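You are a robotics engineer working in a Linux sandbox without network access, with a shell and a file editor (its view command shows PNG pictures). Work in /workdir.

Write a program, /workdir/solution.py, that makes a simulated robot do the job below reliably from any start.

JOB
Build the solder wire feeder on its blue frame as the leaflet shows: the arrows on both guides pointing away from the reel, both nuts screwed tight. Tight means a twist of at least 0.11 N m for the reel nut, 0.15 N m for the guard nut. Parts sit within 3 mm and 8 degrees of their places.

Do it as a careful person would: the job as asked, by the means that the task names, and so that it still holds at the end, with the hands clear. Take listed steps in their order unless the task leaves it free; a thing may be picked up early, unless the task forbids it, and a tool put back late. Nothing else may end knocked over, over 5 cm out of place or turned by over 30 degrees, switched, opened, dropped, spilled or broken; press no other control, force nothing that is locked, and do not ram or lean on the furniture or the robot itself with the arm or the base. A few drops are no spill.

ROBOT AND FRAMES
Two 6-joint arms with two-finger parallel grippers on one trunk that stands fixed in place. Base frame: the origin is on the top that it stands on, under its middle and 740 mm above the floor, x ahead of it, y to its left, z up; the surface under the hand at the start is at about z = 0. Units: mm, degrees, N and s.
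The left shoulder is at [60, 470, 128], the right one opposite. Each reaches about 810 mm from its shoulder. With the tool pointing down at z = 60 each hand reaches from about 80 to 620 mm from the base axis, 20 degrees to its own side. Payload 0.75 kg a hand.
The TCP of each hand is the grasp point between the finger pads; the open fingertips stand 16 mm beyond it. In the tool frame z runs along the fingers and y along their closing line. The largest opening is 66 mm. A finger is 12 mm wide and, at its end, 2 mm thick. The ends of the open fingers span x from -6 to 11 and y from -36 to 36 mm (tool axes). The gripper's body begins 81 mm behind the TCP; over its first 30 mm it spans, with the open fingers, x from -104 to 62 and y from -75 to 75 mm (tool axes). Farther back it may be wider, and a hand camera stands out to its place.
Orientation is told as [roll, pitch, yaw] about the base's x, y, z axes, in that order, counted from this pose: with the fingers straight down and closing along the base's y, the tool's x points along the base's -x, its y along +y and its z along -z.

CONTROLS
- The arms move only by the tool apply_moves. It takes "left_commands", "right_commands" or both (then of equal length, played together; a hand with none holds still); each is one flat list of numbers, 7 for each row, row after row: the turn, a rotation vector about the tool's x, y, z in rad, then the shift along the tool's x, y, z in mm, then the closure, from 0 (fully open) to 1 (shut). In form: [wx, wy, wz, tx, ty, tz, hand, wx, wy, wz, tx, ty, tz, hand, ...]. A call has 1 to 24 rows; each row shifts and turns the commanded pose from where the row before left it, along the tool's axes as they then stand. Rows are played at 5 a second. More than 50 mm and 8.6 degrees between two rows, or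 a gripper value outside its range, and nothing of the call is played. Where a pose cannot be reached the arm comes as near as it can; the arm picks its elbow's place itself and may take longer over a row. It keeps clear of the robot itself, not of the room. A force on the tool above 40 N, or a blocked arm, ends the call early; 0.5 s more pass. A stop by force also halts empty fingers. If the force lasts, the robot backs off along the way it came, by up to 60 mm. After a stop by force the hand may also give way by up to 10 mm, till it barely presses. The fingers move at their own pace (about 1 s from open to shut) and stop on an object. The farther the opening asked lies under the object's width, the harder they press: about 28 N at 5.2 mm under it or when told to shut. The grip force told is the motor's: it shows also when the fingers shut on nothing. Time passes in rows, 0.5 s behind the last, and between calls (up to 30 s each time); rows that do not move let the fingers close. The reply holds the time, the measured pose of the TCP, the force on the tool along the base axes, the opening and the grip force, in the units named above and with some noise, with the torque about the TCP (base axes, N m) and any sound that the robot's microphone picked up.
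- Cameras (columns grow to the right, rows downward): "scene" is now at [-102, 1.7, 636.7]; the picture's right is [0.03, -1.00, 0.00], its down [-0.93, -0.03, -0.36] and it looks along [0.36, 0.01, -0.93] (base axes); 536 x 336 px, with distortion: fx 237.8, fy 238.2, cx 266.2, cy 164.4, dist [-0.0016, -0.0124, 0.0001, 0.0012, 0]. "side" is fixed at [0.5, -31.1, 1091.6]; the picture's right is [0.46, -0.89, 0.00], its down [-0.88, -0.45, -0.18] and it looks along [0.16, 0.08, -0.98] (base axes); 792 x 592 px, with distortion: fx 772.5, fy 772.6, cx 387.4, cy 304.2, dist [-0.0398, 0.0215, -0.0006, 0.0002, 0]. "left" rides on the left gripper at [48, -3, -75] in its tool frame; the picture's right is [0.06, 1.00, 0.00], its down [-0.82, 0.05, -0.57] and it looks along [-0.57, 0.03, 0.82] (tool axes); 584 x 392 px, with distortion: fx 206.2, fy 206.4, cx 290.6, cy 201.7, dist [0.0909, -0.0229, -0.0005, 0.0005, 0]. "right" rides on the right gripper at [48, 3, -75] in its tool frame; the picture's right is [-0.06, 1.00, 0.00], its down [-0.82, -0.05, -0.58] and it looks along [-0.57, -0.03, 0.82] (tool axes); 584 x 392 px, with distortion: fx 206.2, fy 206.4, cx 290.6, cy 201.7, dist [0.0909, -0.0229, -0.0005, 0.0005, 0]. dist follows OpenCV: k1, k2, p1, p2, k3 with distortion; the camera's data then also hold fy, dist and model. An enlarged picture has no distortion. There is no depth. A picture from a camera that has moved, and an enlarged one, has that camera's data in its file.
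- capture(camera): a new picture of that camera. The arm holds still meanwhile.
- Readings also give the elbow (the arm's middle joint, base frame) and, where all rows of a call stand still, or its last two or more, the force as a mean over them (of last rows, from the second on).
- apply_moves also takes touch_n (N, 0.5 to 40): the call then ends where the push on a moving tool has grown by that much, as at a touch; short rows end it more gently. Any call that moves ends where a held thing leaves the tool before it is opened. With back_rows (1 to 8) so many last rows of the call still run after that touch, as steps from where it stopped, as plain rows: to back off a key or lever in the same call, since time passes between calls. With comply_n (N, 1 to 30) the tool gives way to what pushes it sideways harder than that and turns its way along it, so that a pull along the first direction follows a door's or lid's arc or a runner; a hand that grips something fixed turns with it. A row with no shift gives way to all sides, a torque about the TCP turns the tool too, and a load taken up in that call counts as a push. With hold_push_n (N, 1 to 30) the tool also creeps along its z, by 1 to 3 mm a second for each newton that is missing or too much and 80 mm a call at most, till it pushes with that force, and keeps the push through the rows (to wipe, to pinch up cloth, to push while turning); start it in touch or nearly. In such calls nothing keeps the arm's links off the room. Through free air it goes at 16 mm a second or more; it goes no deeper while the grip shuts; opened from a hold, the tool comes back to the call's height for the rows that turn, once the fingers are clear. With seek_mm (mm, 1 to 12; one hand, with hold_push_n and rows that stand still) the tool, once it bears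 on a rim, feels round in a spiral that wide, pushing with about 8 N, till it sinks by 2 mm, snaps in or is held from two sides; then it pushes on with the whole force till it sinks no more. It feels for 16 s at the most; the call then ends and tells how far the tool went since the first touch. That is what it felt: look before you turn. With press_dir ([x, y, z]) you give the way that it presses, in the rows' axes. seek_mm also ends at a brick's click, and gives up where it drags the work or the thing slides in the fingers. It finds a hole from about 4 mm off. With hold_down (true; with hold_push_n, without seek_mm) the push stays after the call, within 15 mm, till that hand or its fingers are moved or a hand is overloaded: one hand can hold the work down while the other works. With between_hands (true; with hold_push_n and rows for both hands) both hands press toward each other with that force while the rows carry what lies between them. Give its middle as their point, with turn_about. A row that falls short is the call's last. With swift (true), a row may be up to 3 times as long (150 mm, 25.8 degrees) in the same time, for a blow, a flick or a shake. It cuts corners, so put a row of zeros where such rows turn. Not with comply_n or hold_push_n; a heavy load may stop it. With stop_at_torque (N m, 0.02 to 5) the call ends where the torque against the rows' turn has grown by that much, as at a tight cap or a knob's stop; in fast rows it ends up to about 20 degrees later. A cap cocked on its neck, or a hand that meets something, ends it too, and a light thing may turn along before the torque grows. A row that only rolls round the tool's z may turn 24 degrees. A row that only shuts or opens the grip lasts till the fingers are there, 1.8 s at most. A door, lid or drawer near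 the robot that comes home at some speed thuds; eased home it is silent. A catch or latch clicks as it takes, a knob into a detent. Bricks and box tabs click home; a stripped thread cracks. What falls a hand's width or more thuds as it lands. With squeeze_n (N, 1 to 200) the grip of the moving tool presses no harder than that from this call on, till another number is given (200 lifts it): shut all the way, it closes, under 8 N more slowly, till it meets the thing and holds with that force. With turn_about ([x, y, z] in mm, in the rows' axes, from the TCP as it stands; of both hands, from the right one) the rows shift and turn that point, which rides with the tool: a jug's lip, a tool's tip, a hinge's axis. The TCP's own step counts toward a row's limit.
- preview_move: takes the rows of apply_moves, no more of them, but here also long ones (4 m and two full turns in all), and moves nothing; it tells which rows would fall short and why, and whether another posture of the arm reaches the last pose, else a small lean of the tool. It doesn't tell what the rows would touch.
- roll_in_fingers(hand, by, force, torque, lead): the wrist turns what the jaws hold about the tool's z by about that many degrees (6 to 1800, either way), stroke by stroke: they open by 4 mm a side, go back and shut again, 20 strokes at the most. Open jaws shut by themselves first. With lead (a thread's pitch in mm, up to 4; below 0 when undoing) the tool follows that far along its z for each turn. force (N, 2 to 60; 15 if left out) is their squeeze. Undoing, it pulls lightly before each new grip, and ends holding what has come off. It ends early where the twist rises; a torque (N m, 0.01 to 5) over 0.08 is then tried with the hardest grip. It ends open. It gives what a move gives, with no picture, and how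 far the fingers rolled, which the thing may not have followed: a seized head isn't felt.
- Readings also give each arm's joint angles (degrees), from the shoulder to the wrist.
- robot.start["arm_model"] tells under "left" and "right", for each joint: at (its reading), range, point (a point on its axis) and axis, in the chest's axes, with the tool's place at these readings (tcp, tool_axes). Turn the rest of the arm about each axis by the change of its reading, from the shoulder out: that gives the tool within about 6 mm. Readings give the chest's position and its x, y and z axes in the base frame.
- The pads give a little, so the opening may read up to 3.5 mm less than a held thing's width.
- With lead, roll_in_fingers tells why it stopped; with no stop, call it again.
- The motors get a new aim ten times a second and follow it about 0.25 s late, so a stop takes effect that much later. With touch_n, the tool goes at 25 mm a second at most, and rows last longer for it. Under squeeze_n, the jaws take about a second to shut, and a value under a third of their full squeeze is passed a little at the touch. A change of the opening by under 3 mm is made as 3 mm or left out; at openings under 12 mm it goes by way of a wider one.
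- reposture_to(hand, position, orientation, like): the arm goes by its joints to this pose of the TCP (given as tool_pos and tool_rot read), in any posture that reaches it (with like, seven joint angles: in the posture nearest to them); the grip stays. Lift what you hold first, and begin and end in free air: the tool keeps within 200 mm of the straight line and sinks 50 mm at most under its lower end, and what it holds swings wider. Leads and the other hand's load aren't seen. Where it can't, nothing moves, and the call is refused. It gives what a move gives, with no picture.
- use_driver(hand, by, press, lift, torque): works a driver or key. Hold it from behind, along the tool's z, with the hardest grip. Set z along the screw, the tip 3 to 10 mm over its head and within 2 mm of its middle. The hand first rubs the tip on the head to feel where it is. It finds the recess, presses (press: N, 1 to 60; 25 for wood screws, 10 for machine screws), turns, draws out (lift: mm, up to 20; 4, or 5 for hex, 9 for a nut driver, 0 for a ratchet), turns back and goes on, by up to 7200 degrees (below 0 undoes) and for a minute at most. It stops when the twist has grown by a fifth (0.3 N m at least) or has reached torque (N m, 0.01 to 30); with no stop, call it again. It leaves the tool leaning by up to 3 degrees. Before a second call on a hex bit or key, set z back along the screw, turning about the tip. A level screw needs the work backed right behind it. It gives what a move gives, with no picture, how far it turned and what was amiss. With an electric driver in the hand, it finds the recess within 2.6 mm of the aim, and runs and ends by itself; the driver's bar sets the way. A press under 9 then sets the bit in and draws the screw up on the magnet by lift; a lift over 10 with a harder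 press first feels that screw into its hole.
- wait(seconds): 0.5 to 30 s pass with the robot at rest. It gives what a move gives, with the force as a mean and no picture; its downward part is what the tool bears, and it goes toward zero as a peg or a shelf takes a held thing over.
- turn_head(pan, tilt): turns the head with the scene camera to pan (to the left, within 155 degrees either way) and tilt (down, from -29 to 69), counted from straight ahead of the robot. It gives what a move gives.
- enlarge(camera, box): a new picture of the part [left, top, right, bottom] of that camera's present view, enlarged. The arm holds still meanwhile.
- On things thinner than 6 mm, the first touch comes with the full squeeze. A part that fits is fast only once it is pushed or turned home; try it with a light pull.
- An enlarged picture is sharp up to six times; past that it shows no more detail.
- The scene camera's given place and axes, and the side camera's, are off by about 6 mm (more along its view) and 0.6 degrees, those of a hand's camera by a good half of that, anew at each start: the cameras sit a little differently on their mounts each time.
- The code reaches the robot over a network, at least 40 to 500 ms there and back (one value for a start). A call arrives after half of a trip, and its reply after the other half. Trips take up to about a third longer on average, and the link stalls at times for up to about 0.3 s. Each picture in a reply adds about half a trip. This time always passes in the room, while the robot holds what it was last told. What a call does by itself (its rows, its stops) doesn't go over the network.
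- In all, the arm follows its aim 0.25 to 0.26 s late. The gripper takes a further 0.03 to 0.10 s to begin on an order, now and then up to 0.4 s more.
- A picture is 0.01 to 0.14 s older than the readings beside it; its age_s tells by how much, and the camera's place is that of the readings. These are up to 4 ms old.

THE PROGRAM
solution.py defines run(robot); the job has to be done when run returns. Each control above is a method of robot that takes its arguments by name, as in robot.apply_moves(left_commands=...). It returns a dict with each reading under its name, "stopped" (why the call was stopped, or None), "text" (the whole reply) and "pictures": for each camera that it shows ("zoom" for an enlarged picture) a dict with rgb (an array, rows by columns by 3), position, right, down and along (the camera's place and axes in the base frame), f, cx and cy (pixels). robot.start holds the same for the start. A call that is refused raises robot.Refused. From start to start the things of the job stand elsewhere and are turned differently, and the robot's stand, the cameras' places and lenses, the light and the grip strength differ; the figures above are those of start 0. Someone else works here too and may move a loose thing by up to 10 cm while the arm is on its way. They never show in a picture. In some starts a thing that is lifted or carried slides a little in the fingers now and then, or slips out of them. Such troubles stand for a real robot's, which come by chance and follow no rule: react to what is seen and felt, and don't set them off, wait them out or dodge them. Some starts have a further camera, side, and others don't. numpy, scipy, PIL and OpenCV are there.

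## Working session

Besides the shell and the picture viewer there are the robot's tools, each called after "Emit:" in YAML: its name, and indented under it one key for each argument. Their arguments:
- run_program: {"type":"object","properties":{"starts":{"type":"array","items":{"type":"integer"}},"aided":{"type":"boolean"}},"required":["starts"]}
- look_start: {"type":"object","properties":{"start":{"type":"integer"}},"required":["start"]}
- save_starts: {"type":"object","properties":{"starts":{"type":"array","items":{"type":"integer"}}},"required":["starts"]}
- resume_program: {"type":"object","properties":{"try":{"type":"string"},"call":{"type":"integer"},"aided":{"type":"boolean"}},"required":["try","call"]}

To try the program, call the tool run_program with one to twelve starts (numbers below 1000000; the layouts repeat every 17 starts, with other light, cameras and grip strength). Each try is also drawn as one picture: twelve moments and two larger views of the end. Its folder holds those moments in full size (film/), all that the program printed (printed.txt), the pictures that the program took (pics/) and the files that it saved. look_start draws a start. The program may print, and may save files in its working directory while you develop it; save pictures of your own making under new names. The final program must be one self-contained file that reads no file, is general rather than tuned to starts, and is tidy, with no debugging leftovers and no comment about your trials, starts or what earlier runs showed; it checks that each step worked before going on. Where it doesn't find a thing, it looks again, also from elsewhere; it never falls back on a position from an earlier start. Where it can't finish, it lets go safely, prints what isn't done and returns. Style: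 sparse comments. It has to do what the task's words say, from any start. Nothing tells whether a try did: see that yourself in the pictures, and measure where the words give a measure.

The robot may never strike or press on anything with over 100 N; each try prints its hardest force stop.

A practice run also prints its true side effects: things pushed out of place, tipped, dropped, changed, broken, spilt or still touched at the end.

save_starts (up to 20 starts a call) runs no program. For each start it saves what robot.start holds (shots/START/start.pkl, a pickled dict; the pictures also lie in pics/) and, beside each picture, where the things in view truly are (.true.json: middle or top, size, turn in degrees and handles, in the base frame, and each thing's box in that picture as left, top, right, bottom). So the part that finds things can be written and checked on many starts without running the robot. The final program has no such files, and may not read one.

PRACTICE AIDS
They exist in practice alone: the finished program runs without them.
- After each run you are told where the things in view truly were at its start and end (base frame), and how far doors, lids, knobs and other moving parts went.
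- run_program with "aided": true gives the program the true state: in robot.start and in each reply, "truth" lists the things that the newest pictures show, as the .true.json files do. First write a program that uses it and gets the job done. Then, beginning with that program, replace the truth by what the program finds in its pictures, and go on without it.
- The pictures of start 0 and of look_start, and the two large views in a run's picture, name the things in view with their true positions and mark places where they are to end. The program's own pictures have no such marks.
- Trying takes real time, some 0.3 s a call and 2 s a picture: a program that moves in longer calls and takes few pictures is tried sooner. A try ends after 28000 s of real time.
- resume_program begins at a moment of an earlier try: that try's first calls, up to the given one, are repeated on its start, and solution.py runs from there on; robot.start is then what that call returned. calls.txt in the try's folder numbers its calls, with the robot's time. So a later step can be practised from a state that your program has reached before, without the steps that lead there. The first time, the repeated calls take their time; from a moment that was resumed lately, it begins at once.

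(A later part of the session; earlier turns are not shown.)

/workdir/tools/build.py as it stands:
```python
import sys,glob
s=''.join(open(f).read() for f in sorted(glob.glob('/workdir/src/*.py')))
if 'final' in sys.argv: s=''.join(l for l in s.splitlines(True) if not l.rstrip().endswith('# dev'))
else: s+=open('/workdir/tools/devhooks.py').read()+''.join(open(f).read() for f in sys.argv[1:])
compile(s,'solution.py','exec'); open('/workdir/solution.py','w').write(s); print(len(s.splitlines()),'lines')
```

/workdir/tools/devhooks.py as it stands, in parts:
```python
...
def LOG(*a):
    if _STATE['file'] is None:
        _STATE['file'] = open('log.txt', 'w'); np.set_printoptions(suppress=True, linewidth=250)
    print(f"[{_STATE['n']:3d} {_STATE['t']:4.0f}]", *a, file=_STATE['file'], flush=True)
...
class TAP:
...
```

Emit:
resume_program:
  try: "012_start14"
  call: 275
  aided: true

```text
start 14: the program ran to its end; ended at 331 s after 47 calls; force stops 0; side effects: wf guard nut is still touched; picture: runs/013_start14/film.png
truly, at the start (base frame, mm): feeder frame middle [181.0, -33.0, 46.0], turned -171.0 degrees; cork brake disc middle [312.0, 277.0, 6.0], turned 151.0 degrees; wire reel middle [376.0, 65.0, 18.0], turned 56.0 degrees; pinch lever middle [59.0, 274.0, 13.0], turned -82.0 degrees; drive roller middle [246.0, -166.0, 8.0], turned -87.0 degrees; pinch roller middle [266.0, -282.0, 8.0], turned -89.0 degrees; inlet guide middle [296.0, 171.0, 14.0], turned -145.0 degrees; outlet guide middle [216.0, -242.0, 14.0], turned 113.0 degrees; roller guard middle [79.0, -310.0, 7.0], turned -137.0 degrees; reel nut middle [378.0, 200.0, 10.0], turned 169.0 degrees; guard nut middle [278.0, -382.0, 10.0], turned 109.0 degrees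; corner bracket middle [567.0, 458.0, 22.0], turned -89.0 degrees; corner bracket middle [567.0, 510.0, 22.0], turned -93.0 degrees; corner bracket middle [568.0, 404.0, 22.0], turned -92.0 degrees; spare bracket bin middle [590.0, 460.0, 35.0], turned -88.0 degrees; corner bracket middle [610.0, 462.0, 22.0], turned -85.0 degrees
truly, at the end (base frame, mm): feeder frame middle [180.0, -36.0, 46.0], turned -170.0 degrees; cork brake disc middle [312.0, 277.0, 6.0], turned 151.0 degrees; wire reel middle [376.0, 65.0, 18.0], turned 56.0 degrees; pinch lever middle [148.0, -72.0, 45.0], turned -170.0 degrees; drive roller middle [144.0, -30.0, 50.0], turned -110.0 degrees; pinch roller middle [149.0, -56.0, 50.0], turned -125.0 degrees; inlet guide middle [185.0, -37.0, 46.0], turned -170.0 degrees; outlet guide middle [102.0, -52.0, 46.0], turned -170.0 degrees; roller guard middle [140.0, -31.0, 69.0], turned -170.0 degrees; reel nut middle [378.0, 200.0, 10.0], turned 169.0 degrees; guard nut middle [138.0, 3.0, 85.0], turned 167.0 degrees; leaflet middle [567.0, -35.0, 133.0], turned -95.0 degrees; corner bracket middle [567.0, 458.0, 22.0], turned -89.0 degrees; corner bracket middle [567.0, 510.0, 22.0], turned -93.0 degrees
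```

```bash
cd /workdir && sed 's/  */ /g; s/\.0\([],]\)/\1/g; s/, \[\])/)/g; s/ \[\]$//; s/feeder frame/F/; s/roller guard/G/; s/guard nut/N/' runs/013_start14/log.txt | grep -v '^left_\|^right_\|^chest\|^head' | cut -c1-250
```

```text
[ 1 260] start q6 -51.3 pos [140.6, 10.8, 102.1] F [-0.1, 1.2, 5.5] T [-0.04, 0.06, 0.01] gap 24.8 26.7
[ 2 260] [('F', [181, -33, 46], [0, 91], -171, 0), ('G', [142, -28, 68], [57, 79], -171, 4), ('N', [141, 6, 91], [82, 101], -166, 0)]
[ 3 262] fwd q6 149.5 pos [138.4, 13.4, 101.6] F [1.3, 5.4, 2.6] T [-0.1, -0.03, 0.07] gap 24.3 26.5
[ 3 262] time_s: 262.4
right joints allow a turn about the tool's z of: [20, -320]
[ 4 263] open q6 149.8 pos [138.3, 11, 100.7] F [0.2, 0.6, 1.6] T [0.02, 0.03, 0.01] gap 36.3 0.1
[ 5 263] [('F', [181, -34, 46], [0, 91], -171, 0), ('G', [142, -29, 68], [57, 79], -170, 4), ('N', [140, 5, 91], [81, 100], -2, 0)]
[ 6 267] back q6 -148.8 pos [138.7, 8.9, 98.6] F [1, 0.1, 0.8] T [-0.03, 0.04, -0.04] gap 36.3 0.0
[ 7 268] shut q6 -149.2 pos [137.8, 9.4, 98.6] F [-0.6, -0.2, 1] T [0.08, -0.04, -0.06] gap 24.4 26.2
[ 8 271] fwd q6 148.7 pos [138.6, 6.9, 97.8] F [-1, -3.5, 3.9] T [0.05, 0.04, 0.06] gap 24.4 26.2
[ 9 272] open q6 149.4 pos [139.5, 9.4, 97.6] F [0.5, 1.5, 0.5] T [-0.02, 0.05, 0.05] gap 36.4 0.1
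[ 10 272] [('F', [180, -35, 46], [0, 91], -170, 0), ('G', [141, -31, 68], [57, 79], -170, 4), ('N', [139, 3, 90], [81, 100], 62, 0)]
[ 11 275] back q6 -148.5 pos [139.6, 9, 97.4] F [0, -0.3, 0.2] T [0.07, 0.01, -0.05] gap 36.4 0.0
[ 12 276] shut q6 -149.4 pos [138.3, 9.9, 97.3] F [-0.4, 3.8, 0.4] T [-0.04, -0.03, -0.05] gap 24.1 25.9
[ 13 280] fwd q6 148.2 pos [137.4, 9.9, 96.8] F [0.3, 0.4, 0.4] T [-0.02, 0.12, 0.05] gap 24.1 26.4
[ 14 280] open q6 148.9 pos [137.5, 8.7, 96.6] F [-0.5, 0.7, -0.3] T [0.05, -0.02, 0.06] gap 36.1 0.1
[ 15 280] [('F', [180, -35, 46], [0, 91], -170, 0), ('G', [141, -31, 68], [57, 79], -170, 4), ('N', [139, 3, 89], [80, 99], 125, 0)]
[ 16 284] back q6 -148.4 pos [138.1, 8.6, 96.3] F [-0.4, 0.2, 0.3] T [-0.05, 0.01, -0.05] gap 36.1 0.0
[ 17 285] shut q6 -149.2 pos [138.1, 9.3, 96.4] F [0, 1.7, 1.1] T [-0.05, -0.03, -0.06] gap 24.3 26.1
[ 18 288] fwd q6 148.3 pos [137.7, 9, 95.8] F [-0.5, 1.2, -0.1] T [0.04, 0.04, 0.04] gap 24.3 25.7
[ 19 289] open q6 148.9 pos [138.6, 9.2, 95.5] F [1.3, 3.7, 0.1] T [-0.02, 0.03, 0.07] gap 36.3 0.1
[ 20 289] [('F', [180, -35, 46], [0, 91], -170, 0), ('G', [141, -31, 68], [57, 79], -170, 4), ('N', [139, 3, 88], [79, 98], -173, 0)]
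[ 21 292] back q6 -148.4 pos [138.6, 8.5, 95.7] F [-0.2, 0.4, 0.2] T [0.05, 0.02, -0.02] gap 36.3 0.1
[ 22 293] shut q6 -148.9 pos [137.7, 9.1, 95.5] F [0.6, 2.5, -0.4] T [-0.04, 0.04, -0.01] gap 24.4 25.8
[ 23 296] fwd q6 148.3 pos [137.5, 9.2, 94.8] F [0.4, 2.9, 0.1] T [0.01, 0.06, 0.05] gap 24.3 26.1
[ 24 297] open q6 148.9 pos [138.3, 9.1, 94.7] F [0.3, 3.1, 0.7] T [-0.06, 0.06, 0.05] gap 36.3 0.1
[ 25 297] [('F', [180, -35, 46], [0, 91], -170, 0), ('G', [141, -31, 68], [57, 79], -170, 4), ('N', [139, 3, 88], [78, 97], -113, 0)]
[ 26 301] back q6 -148.6 pos [138.2, 9, 95] F [0.9, 4.4, 0.1] T [-0.01, 0.02, -0.04] gap 36.3 0.0
[ 27 302] shut q6 -148.9 pos [137.9, 9.4, 94.6] F [0.2, 5, -0.1] T [-0.09, -0.01, -0.02] gap 24.4 26.2
[ 28 305] fwd q6 148.5 pos [137.4, 9.1, 94.5] F [-0.8, 0.2, -0.3] T [-0.03, 0.07, 0.08] gap 24.4 26.3
[ 29 306] open q6 149.5 pos [137.8, 8, 94.5] F [-0.8, -3.5, -0.7] T [0.06, -0.02, -0.05] gap 36.4 0.0
[ 30 306] [('F', [180, -35, 46], [0, 91], -170, 0), ('G', [141, -31, 68], [57, 79], -169, 4), ('N', [139, 3, 87], [77, 96], -54, 0)]
[ 31 309] back q6 -148.4 pos [138, 7.7, 94.7] F [0.1, 0.5, -0.8] T [0.01, 0.1, -0.08] gap 36.4 0.1
[ 32 310] shut q6 -148.8 pos [137.3, 8.4, 94.8] F [-0.2, 1.4, 0.3] T [-0.04, -0.05, -0.01] gap 24.4 26.6
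[ 33 314] fwd q6 148.7 pos [137.7, 8.3, 94.1] F [-0.7, 0.8, 0.7] T [0.15, -0.01, 0.1] gap 24.4 26.2
[ 34 315] open q6 149.3 pos [138.5, 7.7, 94.1] F [0.5, -1.5, 0.1] T [0.05, 0.04, 0.07] gap 36.4 0.1
[ 35 315] [('F', [180, -35, 46], [0, 91], -170, 0), ('G', [140, -31, 68], [60, 77], -170, 2), ('N', [139, 3, 86], [76, 95], 7, 0)]
[ 36 318] back q6 -148.7 pos [138.3, 7.9, 94.9] F [-1.7, -0.6, -0.4] T [0.03, 0.04, 0] gap 36.4 0.1
[ 37 319] shut q6 -149.4 pos [137.3, 8.6, 95.1] F [-0.1, -0.2, -0.4] T [-0.07, -0.09, -0.03] gap 24.4 26.3
[ 38 322] fwd q6 50.0 pos [137.6, 8.9, 94.8] F [-1.3, 0.7, 2.6] T [0.01, -0.09, -0.11] gap 24.4 25.7 stopped in row 11 (right hand): the torque grew by the amount asked; the commanded pose is
[ 39 322] open q6 48.6 pos [137.9, 9.1, 94.6] F [1, 1.5, 0.2] T [-0.04, 0.05, -0.02] gap 36.3 0.0
[ 40 322] [('F', [180, -35, 46], [0, 91], -170, 0), ('G', [140, -31, 69], [62, 76], -170, 0), ('N', [139, 3, 86], [76, 95], -169, 0)]
[ 41 325] back q6 -150.8 pos [138, 9.6, 94.7] F [0.9, 4.1, 0.7] T [-0.03, 0.01, -0.05] gap 36.3 0.1
[ 42 326] shut q6 -151.3 pos [137.7, 9, 94.6] F [-0.5, -0.7, 0.5] T [0.01, -0.08, -0.03] gap 24.8 26.3
[ 43 327] fwd q6 -101.5 pos [140.4, 8.9, 94.6] F [0.2, -0.1, 0.7] T [-0.02, -0.07, -0.23] gap 24.4 26.0 stopped in row 3 (right hand): the torque grew by the amount asked; the commanded pose is
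[ 44 328] open q6 -101.9 pos [140.2, 8.9, 94.6] F [-0.6, 3, 0.9] T [-0.05, -0.04, -0.06] gap 36.3 0.0
[ 45 328] [('F', [180, -36, 46], [0, 91], -170, 0), ('G', [140, -31, 69], [62, 76], -170, 0), ('N', [138, 3, 85], [76, 95], 167, 0)]
[ 46 330] back q6 -150.0 pos [139.9, 8.6, 93.8] F [0.3, 2.2, -0.5] T [0.03, -0.03, 0.01] gap 36.3 0.1
[ 47 331] shut q6 -150.6 pos [137.4, 9, 93.9] F [-0.4, -1.5, -0.4] T [0.14, 0.03, -0.03] gap 24.9 26.2
```

```bash
cd /workdir && head -2 runs/013_start14/calls.txt; tail -11 runs/013_start14/calls.txt; cat > exp/screw2.py <<'E'

def run(robot):
    robot = TAP(robot)
    H = "right"
    def state(r, tag):
        LOG(tag, "q6", r[H + "_joint angles"][6], "F", r[H + "_contact_force"], "Tz", r[H + "_torque"][2], "gap", r[H + "_finger_gap"], (r["stopped"] or "")[:90], [l for l in r["text"].split("\n") if not l.startswith(("left", "right", "chest", "head", "time"))])
        return r[H + "_joint angles"][6]
    def truth():
        r = robot.capture(camera=H)
        LOG("   ", [(t["name"][-5:], t["centre"], t["yaw"], t["tilt"]) for t in r["truth"] if t["name"] in ("guard nut", "feeder frame", "roller guard")])
    def roll(deg, g, step=23.5, **k):
        n = int(abs(deg) / step) + 1
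        return robot.apply_moves(**{H + "_commands": [0, 0, np.radians(deg / n), 0, 0, 0, g] * n}, **k)
    state(roll(110, 1.0), "fwd"); truth()
    for k in range(22):
        state(roll(8, 1.0, 3), "step")
        if k % 2: truth()
    state(roll(0, 0.45), "open"); truth()
E
python3 tools/build.py exp/screw2.py
```

```text
1 0.9 s reposture_to
2 1.8 s reposture_to
312 318.9 s apply_moves
313 321.5 s apply_moves
314 322.5 s apply_moves
315 322.6 s capture
316 325.0 s apply_moves
317 326.0 s apply_moves
318 327.4 s apply_moves
319 328.4 s apply_moves
320 328.5 s capture
321 329.7 s apply_moves
322 330.7 s apply_moves
1264 lines
```

Emit:
resume_program:
  try: "013_start14"
  call: 312
  aided: true

```text
start 14: the program ran to its end; ended at 351 s after 37 calls; force stops 0; side effects: none; picture: runs/014_start14/film.png
truly, at the start (base frame, mm): feeder frame middle [181.0, -33.0, 46.0], turned -171.0 degrees; cork brake disc middle [312.0, 277.0, 6.0], turned 151.0 degrees; wire reel middle [376.0, 65.0, 18.0], turned 56.0 degrees; pinch lever middle [59.0, 274.0, 13.0], turned -82.0 degrees; drive roller middle [246.0, -166.0, 8.0], turned -87.0 degrees; pinch roller middle [266.0, -282.0, 8.0], turned -89.0 degrees; inlet guide middle [296.0, 171.0, 14.0], turned -145.0 degrees; outlet guide middle [216.0, -242.0, 14.0], turned 113.0 degrees; roller guard middle [79.0, -310.0, 7.0], turned -137.0 degrees; reel nut middle [378.0, 200.0, 10.0], turned 169.0 degrees; guard nut middle [278.0, -382.0, 10.0], turned 109.0 degrees; corner bracket middle [567.0, 458.0, 22.0], turned -89.0 degrees; corner bracket middle [567.0, 510.0, 22.0], turned -93.0 degrees; corner bracket middle [568.0, 404.0, 22.0], turned -92.0 degrees; spare bracket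 bin middle [590.0, 460.0, 35.0], turned -88.0 degrees; corner bracket middle [610.0, 462.0, 22.0], turned -85.0 degrees
truly, at the end (base frame, mm): feeder frame middle [183.0, -46.0, 46.0], turned -169.0 degrees; cork brake disc middle [312.0, 277.0, 6.0], turned 151.0 degrees; wire reel middle [376.0, 65.0, 18.0], turned 56.0 degrees; pinch lever middle [152.0, -83.0, 45.0], turned -168.0 degrees; inlet guide middle [188.0, -47.0, 46.0], turned -169.0 degrees; outlet guide middle [105.0, -64.0, 46.0], turned -169.0 degrees; roller guard middle [143.0, -42.0, 69.0], turned -169.0 degrees; reel nut middle [378.0, 200.0, 10.0], turned 169.0 degrees; guard nut middle [141.0, -8.0, 85.0], turned 165.0 degrees; leaflet middle [567.0, -35.0, 133.0], turned -95.0 degrees; corner bracket middle [567.0, 458.0, 22.0], turned -89.0 degrees; corner bracket middle [567.0, 510.0, 22.0], turned -93.0 degrees
```

```bash
cd /workdir && sed 's/  */ /g; s/\.0\([],]\)/\1/g; s/, \[\])/)/g; s/ \[\]$//' runs/014_start14/log.txt | cut -c1-200
```

```text
[ 1 320] fwd q6 -40.1 F [-1, -1.8, -0.6] Tz 0.06 gap 24.4
[ 2 320] [('frame', [180, -35, 46], -170, 0), ('guard', [140, -31, 69], -170, 1), ('d nut', [138, 3, 86], -103, 0)]
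[ 3 322] step q6 -32.1 F [1.3, 0.8, 0.2] Tz 0.12 gap 24.4
[ 4 323] step q6 -23.9 F [-0.6, 1.5, 0] Tz 0.1 gap 24.4
[ 5 323] [('frame', [180, -35, 46], -170, 0), ('guard', [140, -31, 69], -170, 1), ('d nut', [138, 3, 86], -119, 0)]
[ 6 324] step q6 -16.0 F [-0.5, 1, -0.5] Tz 0.12 gap 24.4
[ 7 326] step q6 -7.6 F [-0.1, 1, 0.2] Tz 0.08 gap 24.4
[ 8 326] [('frame', [180, -35, 46], -170, 0), ('guard', [140, -31, 69], -170, 0), ('d nut', [138, 3, 86], -136, 0)]
[ 9 327] step q6 0.0 F [-0.5, -1.2, 0.9] Tz 0.07 gap 24.4
[ 10 328] step q6 8.2 F [-0.6, 1.7, 0.2] Tz 0.04 gap 24.4
[ 11 328] [('frame', [180, -35, 46], -170, 0), ('guard', [140, -31, 69], -170, 0), ('d nut', [138, 3, 86], -152, 0)]
[ 12 329] step q6 16.3 F [-0.5, 1.9, 0] Tz 0.12 gap 24.4
[ 13 331] step q6 24.0 F [-0.2, 3, 0.2] Tz 0.18 gap 24.4
[ 14 331] [('frame', [180, -35, 46], -170, 0), ('guard', [140, -31, 69], -170, 0), ('d nut', [138, 3, 86], -168, 0)]
[ 15 332] step q6 31.6 F [1.1, -2.1, 0.7] Tz 0.22 gap 24.4
[ 16 333] step q6 39.5 F [0, 0.5, -0.2] Tz 0.25 gap 24.4
[ 17 333] [('frame', [180, -35, 46], -170, 0), ('guard', [140, -31, 69], -170, 0), ('d nut', [138, 3, 85], 177, 0)]
[ 18 334] step q6 47.5 F [0.2, -2.4, 1] Tz 0.37 gap 24.4
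[ 19 336] step q6 55.6 F [-0.1, -2.3, 0] Tz 0.33 gap 24.8
[ 20 336] [('frame', [180, -36, 46], -170, 0), ('guard', [140, -31, 69], -170, 0), ('d nut', [138, 3, 85], 166, 0)]
[ 21 337] step q6 64.0 F [0, 3.3, 0.7] Tz 0.18 gap 24.9
[ 22 338] step q6 72.1 F [0, 0.8, 0.8] Tz 0.13 gap 24.4
[ 23 338] [('frame', [180, -36, 46], -170, 0), ('guard', [140, -31, 69], -170, 0), ('d nut', [138, 3, 85], 166, 0)]
[ 24 340] step q6 79.9 F [-0.5, 0.5, -0.5] Tz 0.33 gap 24.3
[ 25 341] step q6 87.8 F [-0.8, 1.9, 0.6] Tz 0.34 gap 24.8
[ 26 341] [('frame', [180, -36, 46], -170, 0), ('guard', [140, -31, 69], -170, 0), ('d nut', [138, 3, 85], 165, 0)]
[ 27 342] step q6 96.2 F [-1.3, 3.5, -0.2] Tz 0.15 gap 24.4
[ 28 343] step q6 104.0 F [-0.4, 2.9, -0.9] Tz 0.19 gap 24.0
[ 29 343] [('frame', [180, -36, 46], -170, 0), ('guard', [140, -31, 69], -170, 0), ('d nut', [139, 3, 86], 164, 0)]
[ 30 345] step q6 112.1 F [-1.4, 5.3, -0.5] Tz 0.17 gap 23.6
[ 31 346] step q6 120.5 F [-1.6, 6.1, -0.6] Tz 0.05 gap 22.1
[ 32 346] [('frame', [180, -38, 46], -169, 0), ('guard', [141, -33, 69], -169, 0), ('d nut', [139, 0, 86], 164, 0)]
[ 33 347] step q6 128.2 F [-1.5, 1.7, 0.2] Tz 0.25 gap 21.1
[ 34 349] step q6 136.1 F [1.3, 0.6, 0.6] Tz 0.07 gap 0.0 stopped in row 3 (right hand): the held thing left the tool; the commanded pose is now the ['stopped in row 3 (right hand): the held thing lef
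[ 35 349] [('frame', [183, -46, 46], -169, 0), ('guard', [143, -42, 69], -169, 0), ('d nut', [141, -8, 85], 165, 0)]
[ 36 351] open q6 136.1 F [0.3, 0.6, -0.5] Tz 0.0 gap 36.0
[ 37 351] [('frame', [183, -46, 46], -169, 0), ('guard', [143, -42, 69], -169, 0), ('d nut', [141, -8, 85], 165, 0)]
```

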